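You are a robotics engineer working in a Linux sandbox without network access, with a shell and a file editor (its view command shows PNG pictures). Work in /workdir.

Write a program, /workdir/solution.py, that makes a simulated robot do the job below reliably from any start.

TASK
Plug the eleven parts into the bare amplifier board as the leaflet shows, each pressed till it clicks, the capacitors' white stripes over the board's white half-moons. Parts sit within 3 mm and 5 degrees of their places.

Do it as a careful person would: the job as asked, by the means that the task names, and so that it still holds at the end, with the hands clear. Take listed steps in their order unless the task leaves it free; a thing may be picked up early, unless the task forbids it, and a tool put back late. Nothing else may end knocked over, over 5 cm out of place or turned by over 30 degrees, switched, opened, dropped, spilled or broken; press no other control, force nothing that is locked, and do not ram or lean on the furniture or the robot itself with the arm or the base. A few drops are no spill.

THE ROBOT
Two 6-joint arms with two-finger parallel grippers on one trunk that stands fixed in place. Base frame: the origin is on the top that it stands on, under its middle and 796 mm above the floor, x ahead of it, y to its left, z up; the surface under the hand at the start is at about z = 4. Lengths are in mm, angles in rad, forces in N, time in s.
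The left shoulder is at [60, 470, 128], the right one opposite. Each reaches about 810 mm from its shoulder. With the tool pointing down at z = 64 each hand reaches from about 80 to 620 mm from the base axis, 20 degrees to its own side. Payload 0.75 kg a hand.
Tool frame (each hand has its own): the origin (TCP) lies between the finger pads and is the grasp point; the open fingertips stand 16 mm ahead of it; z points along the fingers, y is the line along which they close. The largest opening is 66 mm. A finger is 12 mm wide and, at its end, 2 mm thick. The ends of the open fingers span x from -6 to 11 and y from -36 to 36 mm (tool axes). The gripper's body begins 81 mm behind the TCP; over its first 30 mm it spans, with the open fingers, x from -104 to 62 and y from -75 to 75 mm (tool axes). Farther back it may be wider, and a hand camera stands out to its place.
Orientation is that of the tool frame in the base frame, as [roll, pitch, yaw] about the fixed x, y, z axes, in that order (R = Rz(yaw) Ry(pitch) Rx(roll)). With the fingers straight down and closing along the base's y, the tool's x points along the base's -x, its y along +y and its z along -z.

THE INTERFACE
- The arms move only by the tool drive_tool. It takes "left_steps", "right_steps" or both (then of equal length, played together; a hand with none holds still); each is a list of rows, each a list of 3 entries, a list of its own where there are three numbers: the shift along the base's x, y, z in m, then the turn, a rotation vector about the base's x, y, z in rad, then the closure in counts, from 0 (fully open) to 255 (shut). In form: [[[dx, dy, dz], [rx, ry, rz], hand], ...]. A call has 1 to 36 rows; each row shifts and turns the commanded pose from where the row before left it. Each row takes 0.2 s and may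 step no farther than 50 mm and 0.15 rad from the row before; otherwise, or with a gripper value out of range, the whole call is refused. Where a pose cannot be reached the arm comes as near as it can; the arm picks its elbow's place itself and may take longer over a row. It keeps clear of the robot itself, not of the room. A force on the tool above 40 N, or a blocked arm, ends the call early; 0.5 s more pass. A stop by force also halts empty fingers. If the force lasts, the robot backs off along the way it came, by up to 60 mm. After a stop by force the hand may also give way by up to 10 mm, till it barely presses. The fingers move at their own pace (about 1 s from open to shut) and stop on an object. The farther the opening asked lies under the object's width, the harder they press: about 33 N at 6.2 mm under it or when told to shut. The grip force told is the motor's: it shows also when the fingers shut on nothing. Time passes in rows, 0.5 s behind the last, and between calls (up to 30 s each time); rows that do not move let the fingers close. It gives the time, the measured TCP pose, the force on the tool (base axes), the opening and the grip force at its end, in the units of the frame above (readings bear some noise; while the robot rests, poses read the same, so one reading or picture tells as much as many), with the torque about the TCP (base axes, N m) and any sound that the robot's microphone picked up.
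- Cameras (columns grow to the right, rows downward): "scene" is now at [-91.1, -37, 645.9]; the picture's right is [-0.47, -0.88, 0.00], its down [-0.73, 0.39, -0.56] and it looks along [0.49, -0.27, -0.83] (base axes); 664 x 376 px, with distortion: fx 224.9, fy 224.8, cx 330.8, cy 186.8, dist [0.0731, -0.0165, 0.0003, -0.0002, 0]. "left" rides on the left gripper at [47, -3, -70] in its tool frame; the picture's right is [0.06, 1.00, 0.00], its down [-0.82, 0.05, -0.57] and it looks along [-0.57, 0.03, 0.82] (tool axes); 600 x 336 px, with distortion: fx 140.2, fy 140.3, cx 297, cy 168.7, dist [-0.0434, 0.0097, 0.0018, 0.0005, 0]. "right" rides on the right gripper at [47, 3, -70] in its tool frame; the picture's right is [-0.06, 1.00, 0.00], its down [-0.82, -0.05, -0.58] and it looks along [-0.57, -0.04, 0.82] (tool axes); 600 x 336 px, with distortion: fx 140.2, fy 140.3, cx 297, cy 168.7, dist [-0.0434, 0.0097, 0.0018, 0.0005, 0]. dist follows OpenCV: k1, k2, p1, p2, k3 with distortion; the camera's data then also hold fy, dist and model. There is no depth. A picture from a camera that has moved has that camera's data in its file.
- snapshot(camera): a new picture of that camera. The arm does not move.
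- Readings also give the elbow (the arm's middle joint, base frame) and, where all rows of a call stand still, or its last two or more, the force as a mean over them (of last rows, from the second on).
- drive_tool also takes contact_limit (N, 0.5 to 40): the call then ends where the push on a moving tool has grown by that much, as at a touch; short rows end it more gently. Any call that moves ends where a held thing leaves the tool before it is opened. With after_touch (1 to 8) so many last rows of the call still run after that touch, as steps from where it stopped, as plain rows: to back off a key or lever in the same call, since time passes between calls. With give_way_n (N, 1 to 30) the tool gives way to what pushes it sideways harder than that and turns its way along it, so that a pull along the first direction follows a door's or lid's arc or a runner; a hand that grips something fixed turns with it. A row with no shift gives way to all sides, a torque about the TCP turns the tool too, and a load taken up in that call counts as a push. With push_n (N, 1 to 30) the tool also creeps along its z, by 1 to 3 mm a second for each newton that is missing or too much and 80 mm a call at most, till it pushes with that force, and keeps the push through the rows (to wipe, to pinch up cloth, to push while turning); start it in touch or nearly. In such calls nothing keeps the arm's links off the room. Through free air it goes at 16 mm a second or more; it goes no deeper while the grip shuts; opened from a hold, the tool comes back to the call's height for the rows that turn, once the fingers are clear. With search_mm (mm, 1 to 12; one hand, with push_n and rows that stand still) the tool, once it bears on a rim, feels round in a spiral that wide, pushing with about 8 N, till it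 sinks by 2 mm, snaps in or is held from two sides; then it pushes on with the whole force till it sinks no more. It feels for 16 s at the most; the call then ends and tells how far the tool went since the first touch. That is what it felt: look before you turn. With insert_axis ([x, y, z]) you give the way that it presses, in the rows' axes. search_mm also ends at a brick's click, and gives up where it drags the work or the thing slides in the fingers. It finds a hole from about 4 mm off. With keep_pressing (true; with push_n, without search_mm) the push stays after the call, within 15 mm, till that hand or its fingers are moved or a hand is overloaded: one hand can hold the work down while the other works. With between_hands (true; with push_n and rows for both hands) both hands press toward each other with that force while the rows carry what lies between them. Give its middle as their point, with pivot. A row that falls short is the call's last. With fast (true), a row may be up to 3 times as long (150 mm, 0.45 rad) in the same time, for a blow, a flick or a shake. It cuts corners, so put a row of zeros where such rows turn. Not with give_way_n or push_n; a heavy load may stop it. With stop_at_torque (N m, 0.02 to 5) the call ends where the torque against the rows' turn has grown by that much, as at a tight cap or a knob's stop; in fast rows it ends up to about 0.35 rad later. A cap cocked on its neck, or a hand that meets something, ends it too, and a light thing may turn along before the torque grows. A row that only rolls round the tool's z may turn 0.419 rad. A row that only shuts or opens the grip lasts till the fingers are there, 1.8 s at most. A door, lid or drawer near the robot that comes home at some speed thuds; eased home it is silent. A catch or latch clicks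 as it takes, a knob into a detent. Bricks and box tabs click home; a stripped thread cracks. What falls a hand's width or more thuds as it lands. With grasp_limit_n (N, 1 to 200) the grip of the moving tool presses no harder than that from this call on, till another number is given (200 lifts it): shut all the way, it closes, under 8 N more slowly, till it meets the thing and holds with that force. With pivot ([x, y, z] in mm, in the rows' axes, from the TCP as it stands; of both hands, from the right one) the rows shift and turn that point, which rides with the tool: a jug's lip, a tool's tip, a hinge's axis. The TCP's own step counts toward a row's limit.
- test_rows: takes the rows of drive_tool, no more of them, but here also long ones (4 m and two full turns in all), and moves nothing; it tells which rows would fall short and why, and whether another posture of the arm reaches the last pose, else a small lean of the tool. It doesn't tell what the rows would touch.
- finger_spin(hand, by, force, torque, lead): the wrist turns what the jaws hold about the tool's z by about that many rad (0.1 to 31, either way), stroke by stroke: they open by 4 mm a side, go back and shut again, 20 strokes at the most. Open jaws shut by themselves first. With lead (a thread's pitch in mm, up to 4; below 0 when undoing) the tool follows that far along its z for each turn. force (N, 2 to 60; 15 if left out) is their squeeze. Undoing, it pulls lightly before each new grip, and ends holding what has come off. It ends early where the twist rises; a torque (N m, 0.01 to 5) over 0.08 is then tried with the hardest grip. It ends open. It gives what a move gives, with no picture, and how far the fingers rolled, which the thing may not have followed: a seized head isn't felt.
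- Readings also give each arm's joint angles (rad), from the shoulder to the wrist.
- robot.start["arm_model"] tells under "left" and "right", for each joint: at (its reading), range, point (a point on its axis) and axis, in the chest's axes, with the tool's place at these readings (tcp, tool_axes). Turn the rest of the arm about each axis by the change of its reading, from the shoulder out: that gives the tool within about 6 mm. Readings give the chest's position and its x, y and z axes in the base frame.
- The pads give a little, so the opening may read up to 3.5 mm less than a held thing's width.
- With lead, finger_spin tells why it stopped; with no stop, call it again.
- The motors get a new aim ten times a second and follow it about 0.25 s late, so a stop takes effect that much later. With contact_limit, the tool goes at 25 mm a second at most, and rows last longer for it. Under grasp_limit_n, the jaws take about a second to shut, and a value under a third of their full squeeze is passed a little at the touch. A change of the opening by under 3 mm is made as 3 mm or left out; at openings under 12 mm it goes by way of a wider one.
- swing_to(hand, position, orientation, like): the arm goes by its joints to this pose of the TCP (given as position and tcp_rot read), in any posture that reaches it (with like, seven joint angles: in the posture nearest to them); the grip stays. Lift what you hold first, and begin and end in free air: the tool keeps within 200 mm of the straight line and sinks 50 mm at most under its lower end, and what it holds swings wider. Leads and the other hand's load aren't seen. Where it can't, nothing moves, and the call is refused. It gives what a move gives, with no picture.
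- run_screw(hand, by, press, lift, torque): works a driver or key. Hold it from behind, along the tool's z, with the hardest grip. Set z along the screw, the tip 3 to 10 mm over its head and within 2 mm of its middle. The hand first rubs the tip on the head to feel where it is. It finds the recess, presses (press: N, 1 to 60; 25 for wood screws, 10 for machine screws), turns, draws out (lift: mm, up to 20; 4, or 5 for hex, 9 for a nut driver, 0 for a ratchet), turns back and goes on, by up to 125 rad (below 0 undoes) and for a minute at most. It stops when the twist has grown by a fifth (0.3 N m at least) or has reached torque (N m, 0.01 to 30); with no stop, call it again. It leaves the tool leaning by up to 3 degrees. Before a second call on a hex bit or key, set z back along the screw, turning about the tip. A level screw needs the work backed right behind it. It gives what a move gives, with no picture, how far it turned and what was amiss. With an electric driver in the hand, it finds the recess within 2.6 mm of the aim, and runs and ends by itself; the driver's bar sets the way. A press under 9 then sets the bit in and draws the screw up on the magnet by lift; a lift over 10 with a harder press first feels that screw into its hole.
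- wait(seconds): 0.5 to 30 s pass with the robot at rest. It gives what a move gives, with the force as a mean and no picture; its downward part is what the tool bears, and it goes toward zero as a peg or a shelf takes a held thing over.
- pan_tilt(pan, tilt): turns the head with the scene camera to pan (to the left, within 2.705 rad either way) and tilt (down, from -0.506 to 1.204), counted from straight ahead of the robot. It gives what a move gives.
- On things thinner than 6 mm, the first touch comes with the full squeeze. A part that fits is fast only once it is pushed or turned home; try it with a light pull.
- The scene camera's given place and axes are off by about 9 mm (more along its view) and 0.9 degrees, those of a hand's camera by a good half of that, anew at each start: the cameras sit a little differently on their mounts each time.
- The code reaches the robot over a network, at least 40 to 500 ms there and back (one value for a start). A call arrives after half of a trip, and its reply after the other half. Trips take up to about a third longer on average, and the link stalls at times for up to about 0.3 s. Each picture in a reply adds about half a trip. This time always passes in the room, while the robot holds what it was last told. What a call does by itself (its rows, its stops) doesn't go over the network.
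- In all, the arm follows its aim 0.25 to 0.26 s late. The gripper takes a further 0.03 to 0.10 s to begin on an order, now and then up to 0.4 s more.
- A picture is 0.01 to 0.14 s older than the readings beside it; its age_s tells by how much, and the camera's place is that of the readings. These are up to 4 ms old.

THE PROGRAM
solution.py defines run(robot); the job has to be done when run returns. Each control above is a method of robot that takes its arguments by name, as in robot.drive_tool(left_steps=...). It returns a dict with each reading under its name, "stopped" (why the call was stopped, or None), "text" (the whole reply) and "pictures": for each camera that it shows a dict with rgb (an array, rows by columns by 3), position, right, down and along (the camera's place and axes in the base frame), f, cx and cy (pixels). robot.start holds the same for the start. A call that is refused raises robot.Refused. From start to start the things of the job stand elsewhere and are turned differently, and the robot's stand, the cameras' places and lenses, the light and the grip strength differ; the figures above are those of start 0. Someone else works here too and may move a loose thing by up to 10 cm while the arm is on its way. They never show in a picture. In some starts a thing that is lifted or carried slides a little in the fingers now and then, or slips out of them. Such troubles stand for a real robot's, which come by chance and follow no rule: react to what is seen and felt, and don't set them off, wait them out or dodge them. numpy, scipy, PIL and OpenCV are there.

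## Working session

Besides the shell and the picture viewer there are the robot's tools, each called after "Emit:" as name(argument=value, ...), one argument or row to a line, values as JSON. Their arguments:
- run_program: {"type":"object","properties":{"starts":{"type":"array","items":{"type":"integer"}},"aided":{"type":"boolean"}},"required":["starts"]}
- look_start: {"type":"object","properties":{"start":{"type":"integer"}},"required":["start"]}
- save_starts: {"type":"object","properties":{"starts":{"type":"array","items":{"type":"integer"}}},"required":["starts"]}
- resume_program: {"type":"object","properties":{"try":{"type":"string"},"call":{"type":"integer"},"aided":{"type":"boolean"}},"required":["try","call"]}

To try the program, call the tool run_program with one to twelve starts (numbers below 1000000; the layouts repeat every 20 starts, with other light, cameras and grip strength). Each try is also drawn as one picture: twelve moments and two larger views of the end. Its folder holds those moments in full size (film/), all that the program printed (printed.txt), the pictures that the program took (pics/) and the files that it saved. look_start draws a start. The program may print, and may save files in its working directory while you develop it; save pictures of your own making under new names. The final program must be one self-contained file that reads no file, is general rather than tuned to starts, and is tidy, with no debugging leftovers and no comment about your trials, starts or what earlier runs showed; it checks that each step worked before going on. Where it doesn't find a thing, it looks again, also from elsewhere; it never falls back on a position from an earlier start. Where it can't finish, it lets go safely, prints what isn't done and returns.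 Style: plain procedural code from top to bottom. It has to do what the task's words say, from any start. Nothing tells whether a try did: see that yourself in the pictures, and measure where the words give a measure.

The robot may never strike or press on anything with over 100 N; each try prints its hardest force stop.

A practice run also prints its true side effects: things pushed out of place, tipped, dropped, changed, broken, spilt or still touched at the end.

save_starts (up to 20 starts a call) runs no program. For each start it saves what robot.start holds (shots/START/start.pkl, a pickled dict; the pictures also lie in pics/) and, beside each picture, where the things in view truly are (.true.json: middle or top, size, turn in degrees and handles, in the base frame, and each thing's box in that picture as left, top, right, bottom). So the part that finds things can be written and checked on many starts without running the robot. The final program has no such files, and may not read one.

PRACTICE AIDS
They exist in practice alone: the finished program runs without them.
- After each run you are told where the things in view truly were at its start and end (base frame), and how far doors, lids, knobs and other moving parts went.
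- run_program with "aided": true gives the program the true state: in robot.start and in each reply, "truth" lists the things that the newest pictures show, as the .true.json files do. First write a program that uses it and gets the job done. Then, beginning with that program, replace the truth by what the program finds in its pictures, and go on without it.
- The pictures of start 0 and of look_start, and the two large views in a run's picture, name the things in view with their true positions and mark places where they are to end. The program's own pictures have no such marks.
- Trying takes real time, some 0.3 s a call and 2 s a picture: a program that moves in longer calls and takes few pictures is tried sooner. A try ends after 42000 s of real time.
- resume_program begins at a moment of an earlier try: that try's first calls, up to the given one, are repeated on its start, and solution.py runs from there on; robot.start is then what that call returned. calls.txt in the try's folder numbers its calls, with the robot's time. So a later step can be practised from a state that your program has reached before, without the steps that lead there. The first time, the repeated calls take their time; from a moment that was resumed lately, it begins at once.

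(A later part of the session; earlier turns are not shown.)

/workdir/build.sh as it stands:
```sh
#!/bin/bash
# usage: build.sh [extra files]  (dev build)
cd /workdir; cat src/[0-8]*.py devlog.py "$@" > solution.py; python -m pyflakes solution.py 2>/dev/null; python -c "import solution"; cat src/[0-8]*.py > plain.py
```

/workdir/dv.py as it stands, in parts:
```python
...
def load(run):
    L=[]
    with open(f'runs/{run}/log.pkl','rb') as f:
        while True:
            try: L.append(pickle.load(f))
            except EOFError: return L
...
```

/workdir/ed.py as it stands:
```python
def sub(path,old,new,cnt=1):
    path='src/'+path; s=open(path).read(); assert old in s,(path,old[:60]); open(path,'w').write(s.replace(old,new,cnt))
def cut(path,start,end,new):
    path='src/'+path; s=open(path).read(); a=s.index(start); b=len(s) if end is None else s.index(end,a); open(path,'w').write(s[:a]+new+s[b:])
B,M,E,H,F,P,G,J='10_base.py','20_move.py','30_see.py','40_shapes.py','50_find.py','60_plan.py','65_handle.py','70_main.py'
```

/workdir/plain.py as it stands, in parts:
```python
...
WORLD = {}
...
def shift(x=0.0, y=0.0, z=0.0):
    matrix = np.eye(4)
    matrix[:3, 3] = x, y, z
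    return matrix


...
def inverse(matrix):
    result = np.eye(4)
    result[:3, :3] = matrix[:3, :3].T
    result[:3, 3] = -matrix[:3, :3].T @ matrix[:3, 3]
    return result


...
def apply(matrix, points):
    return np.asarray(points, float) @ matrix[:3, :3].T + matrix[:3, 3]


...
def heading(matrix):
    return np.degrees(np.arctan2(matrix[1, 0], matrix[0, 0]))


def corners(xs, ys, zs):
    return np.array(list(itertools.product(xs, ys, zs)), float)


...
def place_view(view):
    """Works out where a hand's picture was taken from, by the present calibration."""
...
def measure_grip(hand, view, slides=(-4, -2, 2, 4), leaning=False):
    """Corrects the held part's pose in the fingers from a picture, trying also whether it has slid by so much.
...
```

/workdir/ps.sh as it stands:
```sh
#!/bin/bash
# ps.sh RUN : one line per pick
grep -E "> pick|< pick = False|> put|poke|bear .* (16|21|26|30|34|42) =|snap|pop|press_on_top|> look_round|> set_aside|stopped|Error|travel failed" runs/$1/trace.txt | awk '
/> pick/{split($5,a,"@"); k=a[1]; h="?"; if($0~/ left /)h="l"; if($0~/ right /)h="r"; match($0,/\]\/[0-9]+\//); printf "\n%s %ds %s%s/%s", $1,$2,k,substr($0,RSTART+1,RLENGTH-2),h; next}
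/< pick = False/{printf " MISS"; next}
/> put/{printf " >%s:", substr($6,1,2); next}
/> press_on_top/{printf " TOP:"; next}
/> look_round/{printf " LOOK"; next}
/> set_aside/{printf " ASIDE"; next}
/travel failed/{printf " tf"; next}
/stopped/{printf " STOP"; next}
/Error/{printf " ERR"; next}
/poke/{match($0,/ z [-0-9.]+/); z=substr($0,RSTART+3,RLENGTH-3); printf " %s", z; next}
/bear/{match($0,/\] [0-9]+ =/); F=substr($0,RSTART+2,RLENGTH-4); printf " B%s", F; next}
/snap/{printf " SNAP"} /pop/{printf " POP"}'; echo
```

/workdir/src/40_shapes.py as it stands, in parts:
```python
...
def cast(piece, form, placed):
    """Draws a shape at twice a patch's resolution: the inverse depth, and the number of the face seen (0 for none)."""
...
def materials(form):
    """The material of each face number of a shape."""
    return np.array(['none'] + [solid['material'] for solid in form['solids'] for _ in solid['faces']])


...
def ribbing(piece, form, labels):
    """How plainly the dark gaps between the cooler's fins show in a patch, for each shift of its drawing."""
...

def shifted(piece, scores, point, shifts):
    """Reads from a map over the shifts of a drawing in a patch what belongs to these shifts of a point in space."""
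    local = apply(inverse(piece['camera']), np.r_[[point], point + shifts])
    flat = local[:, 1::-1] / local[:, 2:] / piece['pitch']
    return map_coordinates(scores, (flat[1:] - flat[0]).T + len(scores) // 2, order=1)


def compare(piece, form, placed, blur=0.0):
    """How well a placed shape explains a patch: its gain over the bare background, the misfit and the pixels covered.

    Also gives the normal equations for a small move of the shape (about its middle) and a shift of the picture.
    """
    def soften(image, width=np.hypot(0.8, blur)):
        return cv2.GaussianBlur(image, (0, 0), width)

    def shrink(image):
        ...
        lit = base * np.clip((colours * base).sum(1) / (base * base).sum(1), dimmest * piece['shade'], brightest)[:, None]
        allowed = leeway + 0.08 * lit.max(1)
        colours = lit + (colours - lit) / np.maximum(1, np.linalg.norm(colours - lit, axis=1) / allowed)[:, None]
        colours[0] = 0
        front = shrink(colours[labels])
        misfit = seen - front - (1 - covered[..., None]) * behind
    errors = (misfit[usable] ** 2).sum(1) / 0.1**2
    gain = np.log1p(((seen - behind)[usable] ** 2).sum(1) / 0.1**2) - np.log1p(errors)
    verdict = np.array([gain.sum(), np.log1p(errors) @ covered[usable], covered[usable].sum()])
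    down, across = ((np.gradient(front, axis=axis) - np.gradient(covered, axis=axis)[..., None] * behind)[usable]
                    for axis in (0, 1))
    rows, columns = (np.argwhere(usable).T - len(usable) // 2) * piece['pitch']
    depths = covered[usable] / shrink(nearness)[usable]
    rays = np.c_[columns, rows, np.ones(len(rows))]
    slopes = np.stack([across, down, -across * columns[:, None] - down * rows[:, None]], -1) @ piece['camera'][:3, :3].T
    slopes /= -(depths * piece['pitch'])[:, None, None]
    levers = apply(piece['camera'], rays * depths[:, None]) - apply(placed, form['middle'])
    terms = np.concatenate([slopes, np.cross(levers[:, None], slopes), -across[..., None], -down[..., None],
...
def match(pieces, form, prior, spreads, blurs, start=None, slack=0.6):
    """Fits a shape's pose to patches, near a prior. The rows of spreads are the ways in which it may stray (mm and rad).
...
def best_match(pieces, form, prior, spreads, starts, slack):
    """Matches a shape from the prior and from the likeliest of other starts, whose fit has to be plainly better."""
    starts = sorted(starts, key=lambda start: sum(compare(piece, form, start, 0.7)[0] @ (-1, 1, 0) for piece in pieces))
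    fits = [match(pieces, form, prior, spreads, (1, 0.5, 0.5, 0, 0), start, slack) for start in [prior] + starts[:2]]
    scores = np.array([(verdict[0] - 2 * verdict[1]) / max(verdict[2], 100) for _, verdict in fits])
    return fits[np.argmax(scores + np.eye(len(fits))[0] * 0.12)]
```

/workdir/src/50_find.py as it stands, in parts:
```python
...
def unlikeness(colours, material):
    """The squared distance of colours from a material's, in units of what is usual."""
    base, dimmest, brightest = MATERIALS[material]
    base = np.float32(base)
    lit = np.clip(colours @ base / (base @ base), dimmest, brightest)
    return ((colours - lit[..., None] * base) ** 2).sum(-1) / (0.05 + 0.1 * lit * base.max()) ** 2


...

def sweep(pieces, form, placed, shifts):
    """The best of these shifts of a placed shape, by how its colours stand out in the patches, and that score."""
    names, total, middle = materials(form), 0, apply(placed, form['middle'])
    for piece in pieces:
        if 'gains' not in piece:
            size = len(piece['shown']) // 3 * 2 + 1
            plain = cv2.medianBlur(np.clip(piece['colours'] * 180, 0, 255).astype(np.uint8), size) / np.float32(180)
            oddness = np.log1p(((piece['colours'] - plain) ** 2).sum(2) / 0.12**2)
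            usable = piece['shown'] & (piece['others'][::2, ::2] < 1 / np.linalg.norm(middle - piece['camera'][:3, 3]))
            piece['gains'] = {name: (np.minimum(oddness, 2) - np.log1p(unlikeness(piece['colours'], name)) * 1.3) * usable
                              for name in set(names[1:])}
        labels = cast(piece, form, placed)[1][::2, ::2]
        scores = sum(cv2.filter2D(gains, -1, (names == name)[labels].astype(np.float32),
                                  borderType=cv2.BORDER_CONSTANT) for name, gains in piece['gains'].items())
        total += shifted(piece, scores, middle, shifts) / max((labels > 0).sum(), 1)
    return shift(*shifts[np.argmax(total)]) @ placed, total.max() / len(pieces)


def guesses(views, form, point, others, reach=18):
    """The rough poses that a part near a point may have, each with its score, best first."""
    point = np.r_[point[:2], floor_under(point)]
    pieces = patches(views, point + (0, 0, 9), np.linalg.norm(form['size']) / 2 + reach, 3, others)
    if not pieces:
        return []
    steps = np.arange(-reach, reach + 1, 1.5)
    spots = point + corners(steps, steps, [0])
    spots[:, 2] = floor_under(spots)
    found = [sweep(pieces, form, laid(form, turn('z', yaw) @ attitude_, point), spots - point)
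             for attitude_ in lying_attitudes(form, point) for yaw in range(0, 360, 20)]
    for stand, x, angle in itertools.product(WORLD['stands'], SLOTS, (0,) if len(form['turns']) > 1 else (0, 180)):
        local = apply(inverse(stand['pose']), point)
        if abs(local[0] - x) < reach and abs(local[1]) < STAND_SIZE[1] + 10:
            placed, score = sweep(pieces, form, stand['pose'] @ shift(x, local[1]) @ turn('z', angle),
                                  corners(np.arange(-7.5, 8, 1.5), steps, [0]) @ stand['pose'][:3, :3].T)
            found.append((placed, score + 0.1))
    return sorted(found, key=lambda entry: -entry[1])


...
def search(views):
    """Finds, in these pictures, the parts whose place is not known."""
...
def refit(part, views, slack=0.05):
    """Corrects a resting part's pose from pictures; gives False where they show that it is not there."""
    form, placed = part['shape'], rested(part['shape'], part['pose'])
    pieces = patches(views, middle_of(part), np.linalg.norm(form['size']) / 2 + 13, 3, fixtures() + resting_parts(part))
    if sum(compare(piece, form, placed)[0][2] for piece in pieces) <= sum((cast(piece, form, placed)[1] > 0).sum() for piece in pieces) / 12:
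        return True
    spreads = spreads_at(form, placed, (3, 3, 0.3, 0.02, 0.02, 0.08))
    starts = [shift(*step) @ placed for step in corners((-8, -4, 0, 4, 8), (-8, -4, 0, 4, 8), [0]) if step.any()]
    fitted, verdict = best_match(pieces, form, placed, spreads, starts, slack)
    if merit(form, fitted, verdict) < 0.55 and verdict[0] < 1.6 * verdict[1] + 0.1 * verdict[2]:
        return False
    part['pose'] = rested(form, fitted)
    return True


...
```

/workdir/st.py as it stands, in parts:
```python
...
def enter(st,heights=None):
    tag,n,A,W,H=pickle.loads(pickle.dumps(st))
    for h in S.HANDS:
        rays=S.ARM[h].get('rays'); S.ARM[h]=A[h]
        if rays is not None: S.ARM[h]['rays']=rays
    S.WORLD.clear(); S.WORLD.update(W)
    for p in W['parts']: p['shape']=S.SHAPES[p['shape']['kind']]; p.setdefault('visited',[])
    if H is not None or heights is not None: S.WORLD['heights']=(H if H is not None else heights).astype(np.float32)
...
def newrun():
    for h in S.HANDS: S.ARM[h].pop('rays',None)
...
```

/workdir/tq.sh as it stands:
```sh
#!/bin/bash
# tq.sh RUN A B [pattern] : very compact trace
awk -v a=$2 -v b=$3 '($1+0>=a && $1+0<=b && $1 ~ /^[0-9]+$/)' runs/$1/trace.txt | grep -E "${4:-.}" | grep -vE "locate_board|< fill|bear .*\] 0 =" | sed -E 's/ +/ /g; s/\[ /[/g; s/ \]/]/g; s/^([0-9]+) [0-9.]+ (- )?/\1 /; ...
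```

```bash
cd /workdir; cat > p11.py <<'E'
from ed import *
sub(H,'''    verdict = np.array([gain.sum(), np.log1p(errors) @ covered[usable], covered[usable].sum()])
''','''    if form['kind'] == 'cooler':  # its pale shape fits much else that has no fins
        gain *= np.clip(grown_values(ribbing(piece, form, labels), 2)[(len(usable) // 2,) * 2] / 0.2 - 0.3, 0, 1)
    verdict = np.array([gain.sum(), np.log1p(errors) @ covered[usable], covered[usable].sum()])
''')
sub(H,'grown_values(ribbing(piece, form, labels), 2)','cv2.dilate(ribbing(piece, form, labels), np.ones((5, 5)))')
cut(F,'def sweep(','def guesses(','''def colour_match(piece, form, labels, distance):
    """How well the colours of a shape stand out in a patch, for each shift of its drawing."""
    names, labels = materials(form), labels[::2, ::2]
    if 'gains' not in piece:
        size = len(piece['shown']) // 3 * 2 + 1
        plain = cv2.medianBlur(np.clip(piece['colours'] * 180, 0, 255).astype(np.uint8), size) / np.float32(180)
        oddness = np.log1p(((piece['colours'] - plain) ** 2).sum(2) / 0.12**2)
        usable = piece['shown'] & (piece['others'][::2, ::2] < 1 / distance)
        piece['gains'] = {name: (np.minimum(oddness, 2) - np.log1p(unlikeness(piece['colours'], name)) * 1.3) * usable
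                          for name in set(names[1:])}
    return sum(cv2.filter2D(gains, -1, np.float32(names == name)[labels], borderType=cv2.BORDER_CONSTANT)
               for name, gains in piece['gains'].items()) / max((labels > 0).sum(), 1)


def sweep(pieces, form, placed, shifts):
    """The best of these shifts of a placed shape, by how its colours or its fins stand out in the patches, and that score."""
    total, middle = 0, apply(placed, form['middle'])
    for piece in pieces:
        labels = cast(piece, form, placed)[1]
        if form['kind'] == 'cooler':
            scores = cv2.dilate(ribbing(piece, form, labels), np.ones((3, 3) if len(pieces) > 1 else (1, 1)))
        else:
            scores = colour_match(piece, form, labels, np.linalg.norm(middle - piece['camera'][:3, 3]))
        local = apply(inverse(piece['camera']), np.r_[[middle], middle + shifts])
        flat = local[:, 1::-1] / local[:, 2:] / piece['pitch']
        total += map_coordinates(scores, (flat[1:] - flat[0]).T + len(scores) // 2, order=1)
    return shift(*shifts[np.argmax(total)]) @ placed, total.max() / len(pieces)


''')
cut(H,'def shifted(','def compare(','')
sub(F,'''    starts = [shift(*step) @ placed for step in corners((-8, -4, 0, 4, 8), (-8, -4, 0, 4, 8), [0]) if step.any()]
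    fitted, verdict = best_match(pieces, form, placed, spreads, starts, slack)
''','''    if form['kind'] == 'cooler':  # matching alone would lock on to any of its fins
        steps = np.arange(-11, 11.1, 0.25)
        placed = sweep(pieces, form, placed, corners(steps, steps, [0]))[0]
        fitted, verdict = match(pieces, form, placed, spreads, (0, 0, 0), None, slack)
    else:
        starts = [shift(*step) @ placed for step in corners(range(-8, 9, 4), range(-8, 9, 4), [0]) if step.any()]
        fitted, verdict = best_match(pieces, form, placed, spreads, starts, slack)
''')
E
python3 p11.py; ./build.sh; cat > u9.py <<'E'
from st import *
import sys,glob,time
for s in sys.argv[1].split(','):
    run,st,pp=pickle.load(open('v/stock_%s.pkl'%s,'rb')); newrun(); enter(st); views=[S.place_view(dict(p)) for p in pp]
    part=S.WORLD['parts'][-1]; part['pose']=None; form=part['shape']; W=S.inverse(S.WORLD['stands'][1]['pose'])
    S.WORLD['parts']=[p for p in S.WORLD['parts'] if p['pose'] is not None]+[part]
    t=time.time(); S.search(views); T=part['pose']
    print(s,None if T is None else (S.apply(W@T,form['middle']).round(1),'%.1f %.0f'%(T[2,2],S.heading(W@T)),'merit %.2f'%part['merit'],part['sure']),'%.0fs'%(time.time()-t),flush=True)
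E
(python3 u9.py 100,103,104,105,109,110,111,114,115,116,118,119 > o1.txt & python3 u9.py 120,123,124,127,128,129,130,131,134,135,136,137 > o2.txt; wait); cat o1.txt o2.txt
```

```text
100 (array([ 30.5, -50.5,  14. ]), '1.0 0', 'merit 1.20', np.True_) 4s
103 (array([ 30.4, -51.4,  14. ]), '1.0 -1', 'merit 0.97', np.True_) 12s
104 (array([ 30.7, -51.5,  14. ]), '1.0 -0', 'merit 1.48', np.True_) 4s
105 (array([ 30.8, -51.3,  14. ]), '1.0 -0', 'merit 1.18', np.True_) 4s
109 (array([ 31.1, -51.3,  14. ]), '1.0 0', 'merit 1.13', np.True_) 4s
110 (array([ 30.3, -50.7,  14. ]), '1.0 -0', 'merit 1.27', np.True_) 4s
111 (array([ 30.5, -51.8,  14. ]), '1.0 -0', 'merit 1.48', np.True_) 4s
114 (array([ 30.6, -51.3,  14. ]), '1.0 -0', 'merit 1.15', np.True_) 4s
115 (array([ 30.4, -50.5,  14. ]), '1.0 -0', 'merit 1.40', np.True_) 5s
116 (array([ 30.5, -50.7,  14. ]), '1.0 -0', 'merit 1.26', np.True_) 4s
118 (array([ 30.2, -50.9,  14. ]), '1.0 -0', 'merit 1.41', np.True_) 4s
119 (array([ 30.3, -50.3,  14. ]), '1.0 -0', 'merit 1.17', np.True_) 4s
120 (array([ 30.6, -51.3,  14. ]), '1.0 -0', 'merit 1.36', np.True_) 4s
123 (array([ 29.8, -50.6,  14. ]), '1.0 -0', 'merit 1.29', np.True_) 4s
124 (array([ 30.6, -50. ,  14. ]), '1.0 0', 'merit 1.50', np.True_) 5s
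127 (array([ 30.3, -50.9,  14. ]), '1.0 -0', 'merit 1.32', np.True_) 4s
128 (array([ 30.7, -50.8,  14. ]), '1.0 -0', 'merit 1.28', np.True_) 6s
129 (array([ 31.1, -51.5,  14. ]), '1.0 -0', 'merit 1.37', np.True_) 4s
130 (array([ 30.5, -50.3,  14. ]), '1.0 -0', 'merit 1.31', np.True_) 4s
131 (array([ 30.7, -51.2,  14. ]), '1.0 -0', 'merit 1.53', np.True_) 4s
134 (array([ 30.6, -51.3,  14. ]), '1.0 -0', 'merit 1.46', np.True_) 4s
135 (array([ 30.6, -50.7,  14. ]), '1.0 -0', 'merit 1.44', np.True_) 4s
136 (array([ 30.6, -50.6,  14. ]), '1.0 -0', 'merit 1.37', np.True_) 4s
137 (array([ 30. , -50.7,  14. ]), '1.0 -0', 'merit 1.42', np.True_) 4s
```

```bash
cd /workdir; cat > u10.py <<'E'
from st import *
import sys
C=pickle.load(open('cool.pkl','rb')); last=None; out=[]
_m=S.match
def m(*a,**k):
    global F; F=(a[0],)+_m(*a,**k); return F[1:]
S.match=m
for kind,s,st,p,tr,l in C:
    if s!=last: newrun()
    last=s; enter(st); part=[q for q in S.WORLD['parts'] if q['shape']['kind']=='cooler'][0]; v=S.place_view(dict(p))
    import re
    if kind=='R':
        T0=part['pose'].copy(); F=None; r=S.refit(part,[v]); old=re.search(r'= (True|False) (\[.*?\])',l)
        d=part['pose'][:3,3]-T0[:3,3]; od=np.array(old[2][1:-1].split(),float)
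        if str(r)!=old[1] or np.linalg.norm(d-od)>1.2: print('R',s,st[1],old[1],od,'->',r,d.round(1),'TR',tr[:2]+od[:2]-d[:2],tr[4:],(F[2][:2]/F[2][2]) if F else '')
    elif s>='120':
        T0=part['in hand'].copy(); sl=re.search(r'view \[(.*?)\] =',l); 
        S.measure_grip(p['hand'],v,*([[-2,2]] if sl and '2' in sl[1] else [])); d=part['in hand'][:3,3]-T0[:3,3]; od=np.array(re.search(r'None \[(.*?)\]',l)[1].split(),float)
        if np.linalg.norm(d-od)>0.5: print('G',s,st[1],od,'->',d.round(1))
E
python3 u10.py
```

```text
R 100 471 False [0. 0. 0.] -> True [-3.  -0.7  0. ] TR [-0.02 -0.79] [0. 0.] [1.01 0.28]
R 103 471 False [0. 0. 0.] -> True [-4.1 -1.8 -0. ] TR [-0.1   0.37] [0. 0.] [1.14 0.26]
R 111 578 True [-1.3 -0.7 -0.1] -> True [-2.6 -0.7 -0. ] TR [-5.79 -0.46] [0. 0.] [1.24 0.36]
R 116 414 False [0. 0. 0.] -> True [-3.3 -1.1  0. ] TR [-0.73  0.15] [0. 0.] [1.23 0.29]
R 119 383 False [0. 0. 0.] -> True [-4.6 -2.3  0. ] TR [ 1.23 -0.2 ] [0. 0.] [1.1  0.41]
R 123 717 False [0. 0. 0.] -> True [-4.4 -1.7  0. ] TR [-1.61 -0.3 ] [0. 0.] [1.36 0.39]
R 124 435 True [-3.6  1.  -0. ] -> True [-1.7  1.1  0. ] TR [ 0.76 -0.19] [0. 0.] [1.33 0.42]
R 124 437 True [-8.1 -0.2  0. ] -> True [2.1 0.  0. ] TR [ 0.52 -0.04] [0. 0.] [1.38 0.45]
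G 124 467 [-0.1  0.   0. ] -> [3.6 0.  0. ]
G 124 470 [-0.  0.  0.] -> [ 3.8 -0.   0. ]
R 124 589 True [-4.2  9.6  0.2] -> False [0. 0. 0.] TR [ 212.1 -129.4] [157.  88.] [0.   1.88]
R 124 591 True [0.2 7.5 0.1] -> True [5.6 8.1 0.2] TR [ 210.63 -147.12] [157.  88.] [1.1  0.39]
R 124 616 True [-1.1  5.1  0.2] -> False [0. 0. 0.] TR [177.1 -51.2] [157.  83.] [-0.05  1.11]
R 124 618 True [-0.3 -0.6  0.2] -> False [0. 0. 0.] TR [178.1 -56.3] [157.  84.] [-0.07  1.53]
R 124 632 True [4.2 9.5 0.8] -> False [0. 0. 0.] TR [178.7 -63.2] [157. 172.] [0.15 1.39]
R 124 634 True [0.3 9.5 0. ] -> False [0. 0. 0.] TR [174.6 -72.7] [157. 172.] [0.9  1.26]
R 124 650 True [ 3.3 -7.4  2.8] -> False [0. 0. 0.] TR [173.5 -95.9] [157.  85.] [0.21 1.56]
R 127 390 True [-0.   0.2  0. ] -> True [ 2.   0.4 -0. ] TR [-1.9  -0.69] [0. 0.] [1.33 0.46]
R 127 392 True [-0.1 -0.3  0. ] -> True [ 1.8 -0.   0. ] TR [-1.68 -0.47] [0. 0.] [1.47 0.4 ]
R 128 470 True [-4.6  7.6  0. ] -> False [0. 0. 0.] TR [-10.6 -20.2] [  0. 177.] [0.02 1.27]
R 128 472 True [-0.2 -8.2 -0. ] -> False [0. 0. 0.] TR [ -5.8 -27.9] [  0. 178.] [0.04 0.66]
R 129 450 False [0. 0. 0.] -> True [-4.6 -3.  -0. ] TR [-1.6   0.25] [0. 0.] [1.26 0.32]
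R 130 481 True [-6.8 -0.6 -0. ] -> True [-0.8 -0.6 -0. ] TR [-2.91 -0.36] [0. 0.] [1.32 0.54]
R 130 483 True [-4.1  0.1  0. ] -> True [6.1 0.1 0. ] TR [-2.99 -0.54] [0. 0.] [1.4  0.62]
R 131 458 True [-3.5 -1.4  0. ] -> True [-1.7 -1.3 -0. ] TR [-6.33 -0.71] [0. 0.] [1.04 0.56]
R 131 460 True [0.3 0.1 0. ] -> True [ 2.2  0.  -0. ] TR [-6.72 -0.64] [0. 0.] [1.19 0.52]
R 134 348 True [-7.7  5.6  1.7] -> False [0. 0. 0.] TR [  33.4 -101.5] [ 0. 82.] [0.   0.11]
R 134 350 True [-1.  -0.4  0. ] -> False [0. 0. 0.] TR [  41.6 -106.9] [ 0. 82.] [0.   2.05]
R 134 363 True [-7.4  0.1  0.3] -> False [0. 0. 0.] TR [  32.2 -114. ] [ 0. 91.] [0.28 0.89]
R 134 365 True [-5.3 -0.4  0.4] -> False [0. 0. 0.] TR [  39.5 -114.3] [ 0. 93.] [0.08 0.94]
R 134 395 True [ 6.8 -2.9  0.9] -> False [0. 0. 0.] TR [  45.1 -114. ] [ 0. 81.] [-0.09  1.6 ]
R 134 397 True [ 1.7  0.4 -0.1] -> False [0. 0. 0.] TR [  38.3 -110.9] [ 0. 80.] [-0.08  1.62]
R 134 414 True [-8.6 -0.4  0.1] -> False [0. 0. 0.] TR [  36.9 -113.9] [ 0. 83.] [-0.02  1.27]
R 134 416 True [-6.3 -0.2  0.2] -> False [0. 0. 0.] TR [  45.6 -113.7] [ 0. 83.] [0.08 0.77]
```

```bash
cd /workdir; for s in 123 128 130 134; do echo "== $s"; ./ps.sh 015_start$s; done
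```

```text
== 123

69 146s termi/0/r >bo: 5.9 1.0 SNAP B16
92 223s termi/0/r >bo: 4.7 1.4 B16 SNAP B21
115 265s relay/0/r >bo: 6.2 4.7 B16 B21 B26 SNAP B30
144 317s relay/0/r >bo: 4.8 4.6 B16 SNAP B21
181 406s film/179/r >ta:
210 490s film/90/r >sl: STOP tf LOOK
259 640s film/89/l >ta:
286 715s film/89/l >sl: 3.8 0.6
310 769s film/0/r >bo: 5.0 5.2 SNAP B16
339 830s choke/0/r >bo: 5.6 1.3 SNAP B16 LOOK
406 1012s blue/90/r >gr:
434 1104s blue/90/r >sl: 6.2 2.1
459 1157s blue/1/r >bo: 6.6 5.2 B16 B21 B26 B26 B26 TOP: B16 B16 B21 B26 B30 STOP B34 TOP: B16
517 1265s blue/0/r >bo: 2.8 4.1 6.2 6.0 5.9 5.8 5.9 5.9 5.8 >bo: 5.8 5.7 5.7 5.8 5.8 5.8 5.7 5.7 >bo: 5.9 6.0 5.9 6.1 5.9 5.8 5.9 5.9 >bo: 6.0 5.9 5.8 5.8 5.6 5.6 5.6 5.7 ASIDE
641 1546s blue/88/r >gr:
664 1612s blue/90/r >sl: 6.1 1.2
689 1666s blue/0/r >bo: 5.8 4.7 B16 SNAP B16
713 1717s coole/0/r MISS
722 1741s coole/0/r >bo: 5.8 1.2 B16 SNAP B21
745 1788s trans/0/r >bo: 5.1 1.7 B16 SNAP B21
771 1850s tall/0/r >bo: 4.7 4.5 B16 B21 B21 B21 SNAP B26
== 128

74 194s termi/0/r >bo: 5.7 2.2 B16 SNAP B16
97 246s termi/91/r >ta:
121 305s termi/90/r >sl: 4.8 0.3
144 358s termi/0/r >bo: 4.9 1.8 B16 SNAP B21
167 403s relay/0/r >bo: 5.1 4.8 B16 B21 SNAP B26
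196 456s relay/0/r >bo: 6.1 5.0 B16 B21 SNAP B26 LOOK
271 622s film/105/l >ta:
300 712s film/90/r >sl: 4.9 0.7
323 769s film/0/r >bo: 4.7 4.5 SNAP B16
346 817s choke/0/r >bo: 5.1 1.2 SNAP B16
381 915s blue/91/r >gr:
409 1000s blue/90/r >sl: 6.9 1.2
433 1049s blue/0/r >bo: 5.7 5.6 5.4 4.1 B16 SNAP B16
467 1123s coole/177/r MISS LOOK
529 1333s coole/0/r >bo: 6.2 1.1 B16 SNAP B21
553 1403s trans/0/r >bo: 5.1 0.6 SNAP B16
577 1462s tall/0/r >bo: 5.4 4.0 B16 B21 B26 SNAP B26
603 1518s tall/0/r >bo: 4.9 5.2 SNAP
== 130

73 122s termi/0/r >bo: 6.2 1.1 SNAP B16
97 193s termi/0/r >bo: 4.4 1.2 B16 SNAP B21
121 236s relay/0/r >bo: 6.4 6.0 4.6 B16 SNAP B21
151 283s relay/0/l >bo: 8.2 4.4 SNAP B16
182 344s film/100/l >ta:
211 411s film/89/r >sl: 3.7 3.7 0.5
239 468s film/0/r >bo: 5.9 4.7 B16 B21 SNAP B26
267 513s choke/0/r >bo: 6.9 0.9 B16 B21 B26 TOP: B16 SNAP B21 LOOK LOOK
408 817s blue/90/r MISS
426 882s blue/88/r >sl: 4.5 2.9
450 931s blue/0/r >bo: 5.8 5.0 SNAP
477 977s coole/0/r >bo: 4.7 5.9 5.9 5.9 5.8 5.9 5.6 5.7 >bo: 6.0 5.4 5.1 4.6 3.4 B16 B16 B16 B16 B21 TOP: B16 B16 B21 B26 STOP B30 TOP: B16 B21 B26 STOP B30
564 1122s coole/0/r MISS LOOK
626 1280s coole/30/r >bo: 5.6 1.3 B16 SNAP B21
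651 1346s trans/0/l >bo: 6.4 1.6 B16 SNAP B21
677 1399s tall/0/r >bo: 5.2 3.3 SNAP
703 1456s tall/0/r >bo: 4.5 3.7 SNAP B16
== 134

73 127s termi/0/r >bo: 5.5 1.6 B16 SNAP B21
97 197s termi/0/r >bo: 5.7 1.0 B16 SNAP B21
121 240s relay/0/r >bo: 7.1 4.7 B16 B21 SNAP B26
150 285s relay/0/l >bo: 5.1 6.2 4.7 B16 SNAP B21
183 347s film/0/r >bo: 5.4 3.4 SNAP
206 395s choke/0/r >bo: 6.1 1.1 SNAP B16
235 454s blue/92/l >gr:
259 513s blue/90/r >sl: 6.6 1.4
283 559s blue/0/r >bo: 6.2 5.2 B16 B21 B26 TOP: B16 SNAP B21
345 694s coole/81/r MISS
360 730s coole/91/r MISS
375 768s coole/76/r MISS
391 821s coole/81/r MISS
410 878s coole/82/r MISS
438 975s coole/0/r >bo: 6.4 0.6 SNAP B16
460 1017s trans/0/l >bo: 5.7 0.5 SNAP B16
485 1071s tall/0/r >bo: 4.7 3.2 SNAP B16
510 1119s tall/0/r >bo: 5.1 6.2 4.8 B16 SNAP B21
```

```bash
cd /workdir; ./tq.sh 015_start123 208 262; echo; ./tq.sh 015_start123 432 545
```

```text
210 inspect film @T[188.9 -75.8 5.7]/90/90? = None film @T[188.9 -75.8 5.7]/90/90? merit 1.57
210 plan film @T[188.9 -75.8 5.7]/90/90? 4 = plan(3.12 right w23) 
210 > pick film @T[188.9 -75.8 5.7]/90/90? right T[-14.3 0 15.6]/135/0 23.00
211 open 39.00 op 38.7
213 refit True [0.1 1.4 0.1] [-0.2 0.5 0.4]TR d[0.8 -0.5 0.2] yaw -49 (-1) tilt 90/90 g3.90 m0.44
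215 refit True [0 0 0] [0 0 0]TR d[0.8 -0.5 0.2] yaw -49 (-1) tilt 90/90 g3.90 m0.44
216 miss [0.4 -0.8 0.2]
217 open 0 op 21.8
218 < pick 
219 grip [-0.7 -0.1 -0.4] [0 0 0] op 21.8 g3.11 m0.75 TR d[0.2 -0.2 -0.1] yaw 25 (-1) tilt 90/91
219 > put right slotT[328.2 6.3 15.5]/0/0
221 !! right None stopped in row 1 (right hand): the held thing left the tool; the commanded pose is now the measured one 
221 travel failed right T[314.6 6.1 61.8]/135/0
221 < put = False 
221 > look_round
224 tb 110 [0 -0.2 -0.4] [0 0 0.1]
238 tb 110 [0 0.5 0] [0 0 0.1]
249 refit trans@T[387.4 45 15.6]/0/0 [12] 0.60 [-0.1 0.2 0] [0 0.1 0.1]TR d[1.3 -0.2 0] yaw -0 (-90) tilt 0/0 g2.79 m0.29
249 refit choke@T[382.7 -400.5 15.5]/0/0 [12] 0.60 [0 0.1 -0.1] [0 0 0]TR d[-2 0.3 0.6] yaw -0 (-91) tilt 0/0 g3.53 m0.31
249 refit blue @T[240.4 -1.1 6.6]/90/172 [12] 0.60 [0 0.1 -0.1] [-0.5 -1.1 -0.2]TR d[1.3 0.9 0.1] yaw -1 (82) tilt 90/91 g1.52 m0.85
249 refit tall @T[388.1 -54.9 15.6]/0/1 [12] 0.60 [-0.1 0.1 0] [0 -0.1 -0.1]TR d[0.6 -0.3 0.5] yaw -2 (-90) tilt 0/0 g2.45 m0.61
249 refit tall @T[383.5 -350.2 15.5]/0/177 [12] 0.60 [0.2 0.2 -0.1] [0 0 1]TR d[-1.8 0 0.5] yaw 2 (89) tilt 0/0 g3.01 m0.56
249 take_stock [12] = None 
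249 < look_round = None 
259 inspect film @T[332.1 0.2 21.7]/89/72? = None film @T[332.1 0.2 21.7]/89/72? merit 1.08
259 plan film @T[332.1 0.2 21.7]/89/72? 4 = plan(4.08 left w23) 
259 > pick film @T[332.1 0.2 21.7]/89/72? left T[-15.4 0 12.9]/89/0 23.00
260 open 39.00 op 39.0
262 refit True [-0.2 0.1 -0.1] [-0.4 -0.5 0]TR d[1.3 0.4 -0.1] yaw -24 (82) tilt 90/89 g2.39 m0.23

434 inspect blue @T[322.4 -454.3 22.3]/90/-1 = None blue @T[322.4 -454.3 22.3]/90/-1 merit 1.01
434 plan blue @T[322.4 -454.3 22.3]/90/-1 6 = plan(3.10 right w13) 
434 > pick blue @T[322.4 -454.3 22.3]/90/-1 right T[-3 -12.2 16.1]/135/76 13.00
435 open 29.00 op 28.5
437 refit True [0.5 0.2 -0.2] [1.2 -8.3 -0.2]TR d[-2.7 0.7 -1] yaw -88 (0) tilt 90/89 g0.68 m1.38
439 refit True [-0.5 -0.3 0] [-0.3 1.8 0.1]TR d[-2.2 1 -0.9] yaw -89 (0) tilt 90/90 g1.63 m0.61
440 miss [-1.1 -0.5 -0.4]
441 open 0 op 11.5
442 < pick 
443 grip [-0.1 0 -0.1] [0.9 0 -1] op 11.5 g2.02 m0.36 TR d[-1.6 0.7 -0.7] yaw -86 (2) tilt 90/90
443 > put right slotT[321.5 -462.7 15.5]/0/179
446 grip view [4] = None [0.2 0 0.1] [-0.9 0 0.9] op 11.5 g1.90 m0.60 TR d[-1.8 0.6 -0.3] yaw 0 (88) tilt 1/0
446 track_stand  [0.7 0 0] [0 0 0]
449 B 10 [-0.1 0 -0.1] F10 yaw -98.2 Mz 0.04
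449 poke [5.81 0.32 0] z 6.2 F10
450 grip view [-2 2] = None [0.1 0 0.1] [-0.7 0 0.7] op 11.5 g1.83 m1.10 TR d[-2 0.6 -0.3] yaw 1 (89) tilt 0/0
450 track_stand  [0 0 0] [0 0 0]
452 B 10 [-2.2 0 -3.3] F1 yaw -96.9 Mz 0.02
452 poke [1.03 1.24 0] z 2.1 F1
453 B 7 [-0.7 -0.3 -1] F1 yaw -96.7 Mz -0.04
454 B 7 [-0.3 -0.1 -0.8] F2 yaw -96.6 Mz -0.05
455 B 7 [-0.1 0 -0.2] F4 yaw -96.7 Mz -0.02
457 open 23.70 op 23.7
459 refit True [-0.5 0.3 0.1] [0 0 1.4]TR d[-2.3 0.7 -0.4] yaw -0 (90) tilt 0/1 g-0.11 m1.03
459 < put 
459 plan blue @T[317.6 -464.1 15.6]/1/-179 6 = plan(1.03 right w13) 
459 > pick blue @T[317.6 -464.1 15.6]/1/-179 right T[0 3.4 22]/180/-90 13.00
460 open 29.00 op 28.5
463 refit True [0.1 0.2 0] [0 0 -0.9]TR d[-2.4 0.5 -0.4] yaw 1 (90) tilt 0/1 g0.31 m0.96
465 refit True [0.3 -0.2 0] [0 0 1.3]TR d[-2.6 0.7 -0.4] yaw -1 (90) tilt 0/1 g0.48 m1.10
466 miss [-1.4 1.2 -0.3]
467 miss [-0.6 1 0.1]
468 open 0 op 11.5
469 < pick 
470 grip [-0.2 0 -0.1] [0 0 -1.2] op 11.5 g2.21 m0.52 TR d[-2.5 0.3 1.1] yaw -2 (90) tilt 2/2
470 > put right boardT[358.7 -251.4 24.2]/0/0
472 grip view [4] = None [0.4 0 0.2] [0 0 0.6] op 11.5 g1.76 m0.45 TR d[-0.6 0.3 -1.9] yaw -17 (-107) tilt 0/0
472 tb 12 [0.4 -0.1 1] [0 0 -0.1]
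475 B 10 [0 -0.1 0] F14 yaw -90.2 Mz 0.04
475 poke [3.26 0.24 0] z 6.6 F14
476 grip view [-2 2] = None [-0.5 0 0] [0 0 -1] op 11.5 g1.49 m0.21 TR d[-0.5 -0.6 0] yaw -18 (-107) tilt 0/0
476 tb 3 [-0.3 0 -0.1] [0 0 0]
478 B 10 [-0.1 -0.1 -0.1] F15 yaw -91.5 Mz 0.01
478 poke [-0.57 0.26 -0.01] z 5.2 F15
479 B 14 [0 0.6 -0.4] F20 yaw -91.5 Mz 0.03
480 B 14 [-0.2 0 -0.2] F21 yaw -91.5 Mz 0.03
481 B 15 5.71 [0.1 -0.2 -2.2] F15 yaw -86.4 Mz -0.05
482 B 15 -11.43 [0 0 -0.5] F16 yaw -97.0 Mz 0.09
483 B 15 5.71 [0 0.4 -0.6] F18 yaw -92.2 Mz -0.05
483 anchored right 15 
483 work_in 0.00 
484 B 16 [0 0 0] F21 yaw -92.1 Mz 0.01
485 B 21 [0 0.2 -0.4] F23 yaw -92.2 Mz 0.04
486 B 26 [0.1 0.2 -0.7] F23 yaw -92.2 Mz 0.08
487 B 26 [0 0.1 -1.1] F23 yaw -92.2 Mz 0.08
488 B 26 [0.1 -0.1 -1] F23 yaw -92.2 Mz 0.06
489 B 10 5.71 [0.1 0.1 -1.1] F15 yaw -86.8 Mz 0.00
490 B 10 -11.43 [0 0.3 -0.3] F13 yaw -97.5 Mz 0.14
491 B 10 5.71 [0 0.6 -0.5] F16 yaw -92.5 Mz -0.03
491 anchored right 10 
493 open 23.70 op 23.7
494 < put 
494 > press_on_top blue @T[358.8 -251.5 25.1]/0/0
495 open 5.00 op 5.1
498 tb 12 [0.1 0 0.1] [0 0 0]
500 miss [-0.2 -0.4 -0.6]
502 B 16 [-3.1 4.4 -2.2] F19 yaw -89.2 Mz 0.06
503 B 16 [0 0 0] F23 yaw -89.0 Mz 0.04
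504 B 21 [0 0 0] F26 yaw -88.7 Mz 0.01
505 B 26 [-0.1 -0.1 0] F33 yaw -88.5 Mz 0.05
506 B 30 [0 0 -0.1] F37 yaw -88.4 Mz 0.06
507 !! right None stopped in row 2 (right hand): the force on the tool passed its limit at 44 N (the readings are from after the 
507 B 34 = False moved [-0.5 0 0.2] F-0 yaw -88.3 Mz 0.00
508 < press_on_top = False 
508 > press_on_top blue @T[358.9 -251.5 25.1]/0/0
509 open 5.00 op 5.1
512 tb 12 [0.2 0.1 0] [0 0 0.1]
514 miss [-0.5 -0.7 0.4]
516 B 16 [-8.4 -6.5 -14.2] F2 yaw -89.7 Mz -0.04
517 < press_on_top = False 
517 plan blue @T[359.2 -251.4 25.1]/0/0 6 = plan(1.02 right w13) 
517 > pick blue @T[359.2 -251.4 25.1]/0/0 right T[0 3.4 22]/180/-90 13.00
518 open 29.00 op 29.1
521 refit True [-4.1 9.7 0] [0 0 2.3]TR d[1.8 -2.7 3] yaw -29 (-116) tilt 34/0 g1.07 m1.20
523 refit True [0.3 0.4 0] [0 0 -0.7]TR d[1.5 -3.1 3] yaw -28 (-116) tilt 34/0 g1.37 m0.55
524 miss [-0.3 0.4 -0.5]
525 open 0 op 11.5
526 < pick 
527 grip [-0.1 0 -0.1] [0 0 -3.2] op 11.5 g1.15 m0.89 TR d[0 -4 2.7] yaw -43 (-128) tilt 30/0
527 > put right boardT[359.2 -251.4 25.1]/0/0
529 grip view [4] = None [0 0 0] [0 0 -2.5] op 11.5 g1.34 m0.82 TR d[-0.2 -3.8 2.5] yaw -45 (-132) tilt 30/0
529 tb 12 [0.1 -0.1 -0.1] [0 0 -0.1]
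532 B 10 [-1 -0.7 -1.7] F13 yaw -95.5 Mz 0.03
532 poke [3.71 0.7 0] z 2.8 F13
533 B 10 [0 0 0] F12 yaw -95.5 Mz 0.02
535 B 10 [-0.2 -0.1 -0.7] F12 yaw -95.7 Mz 0.03
535 poke [-5.43 -0.01 0] z 4.1 F12
536 B 10 [-0.1 0 0] F14 yaw -95.7 Mz 0.08
537 grip view [-2 2] = None [0.8 0 0] [0 0 -1.1] op 11.5 g1.15 m0.72 TR d[-0.4 -3.1 0] yaw -46 (-135) tilt 31/0
537 tb 3 [-0.2 0.1 0] [0 0 -0.1]
539 B 10 [0 -0.1 0] F13 yaw -96.9 Mz 0.05
539 poke [-0.1 0.57 0] z 6.2 F13
541 B 10 [0.1 0 0] F13 yaw -95.9 Mz 0.04
541 poke [0.66 -0.31 0.01] z 6.0 F13
543 B 10 [0 0 0] F14 yaw -97.0 Mz 0.01
543 poke [-0.88 -0.59 0] z 5.9 F14
545 B 10 [0 0 -0.1] F14 yaw -97.1 Mz 0.03
545 poke [-0.44 0.36 -0.01] z 5.8 F14
```

```bash
cd /workdir; cat q8.py; python3 q8.py 015_start123 470,472,476,527
```

```text
from st import *
import sys
run=sys.argv[1]; calls=list(map(int,sys.argv[2:]))
ST=states(run); P=pics(run); ims=[]
for n in calls:
    st=[s for s in ST if s[0]=='measure_grip' and s[1]==n][0]; enter(st); v=view(P,n); h=v['hand']; part=S.ARM[h]['held']
    log=[]; old=S.match
    def m(pieces,form,prior,spreads,blurs,start=None,slack=.6):
        r=old(pieces,form,prior,spreads,blurs,start,slack); log.append((pieces,prior,start,r)); return r
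    S.match=m; S.measure_grip(h,v); S.match=old
    row=[]
    for pieces,prior,start,(pl,vd) in log:
        print(n,'start',(start-prior)[:3,3].round(1),'->',(pl-prior)[:3,3].round(1),'g %.2f m %.2f n %d'%(vd[0]/vd[2],vd[1]/vd[2],vd[2]))
        a,b=model(pieces[0],part['shape'],pl); row.append(b)
    a,b=model(pieces[0],part['shape'],prior)
    ims+= [a,b]+row[:2]
ims=[cv2.resize(i,(400,400)) for i in ims]
cv2.imwrite('k5.png',np.vstack([np.hstack(ims[k:k+4]) for k in range(0,len(ims),4)])[...,::-1])Traceback (most recent call last):
  File "/workdir/q8.py", line 3, in <module>
    run=sys.argv[1]; calls=list(map(int,sys.argv[2:]))
                           ~~~~^^^^^^^^^^^^^^^^^^^^^^^
ValueError: invalid literal for int() with base 10: '470,472,476,527'
```

View /workdir/k5.png

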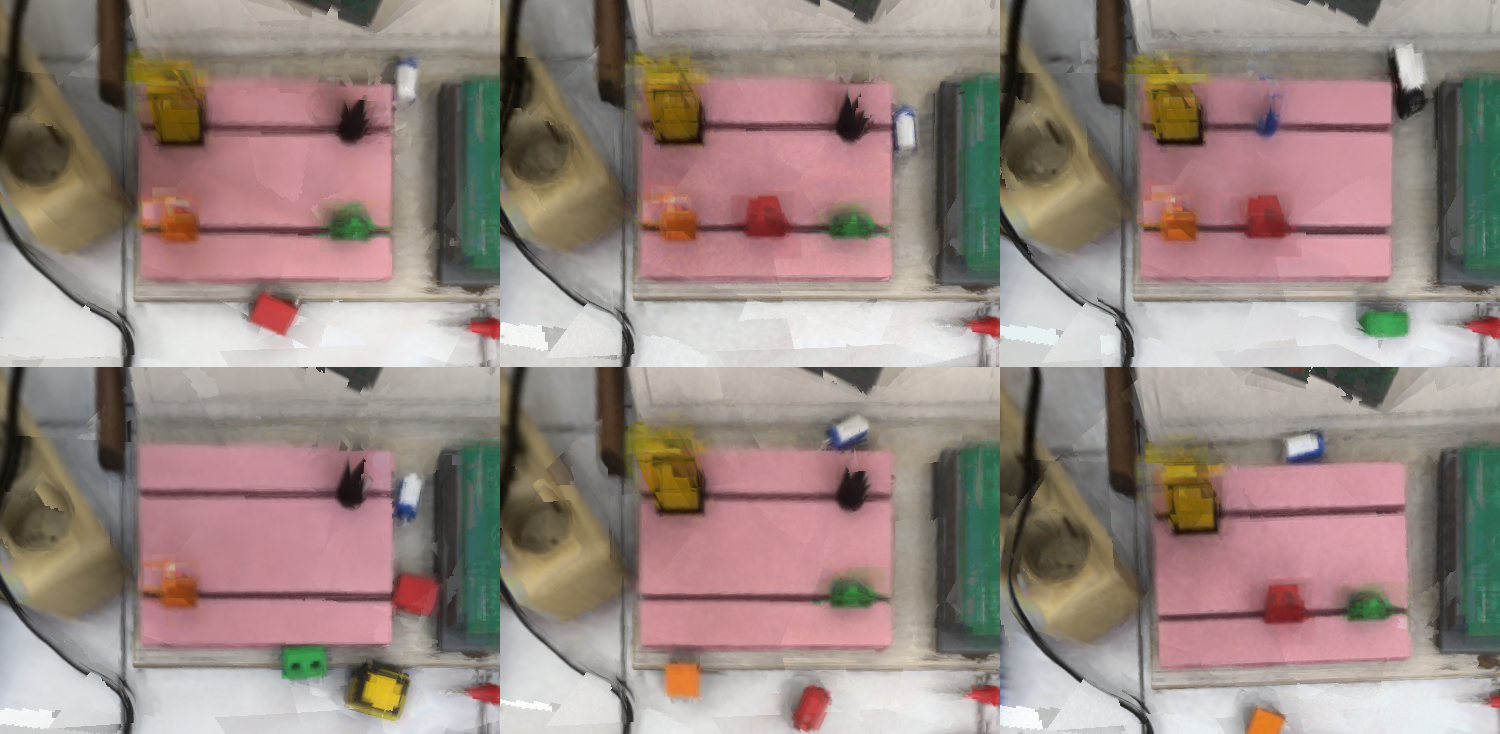

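```bash
cd /workdir; python3 q8.py 015_start123 470 472 476; python3 - <<'E'
import cv2
a=cv2.imread('/workdir/k5.png'); cv2.imwrite('/workdir/k5.png',cv2.resize(a,None,fx=.75,fy=.75,interpolation=cv2.INTER_AREA))
E
```

```text
470 start [0. 0. 0.] -> [-0.2  0.  -0.1] g 2.55 m 0.31 n 423
470 start [-1.7  0.  -1.1] -> [-0.4 -0.  -0.3] g 2.26 m 0.43 n 424
470 start [1.7 0.  1.1] -> [-0.1  0.  -0.1] g 2.21 m 0.52 n 421
472 start [0. 0. 0.] -> [ 0.4 -0.   0.2] g 2.14 m 0.22 n 420
472 start [1.7 0.  1.1] -> [ 0.5 -0.   0.3] g 2.13 m 0.24 n 420
472 start [-1.7  0.  -1.1] -> [-0.4 -0.  -0.3] g 1.76 m 0.45 n 426
476 start [0. 0. 0.] -> [-0.5 -0.   0. ] g 1.52 m 0.21 n 416
476 start [ 2.  0. -0.] -> [ 1.3  0.  -0. ] g 1.50 m 0.66 n 422
476 start [-2.  0.  0.] -> [-0.5 -0.   0. ] g 1.49 m 0.21 n 415
```

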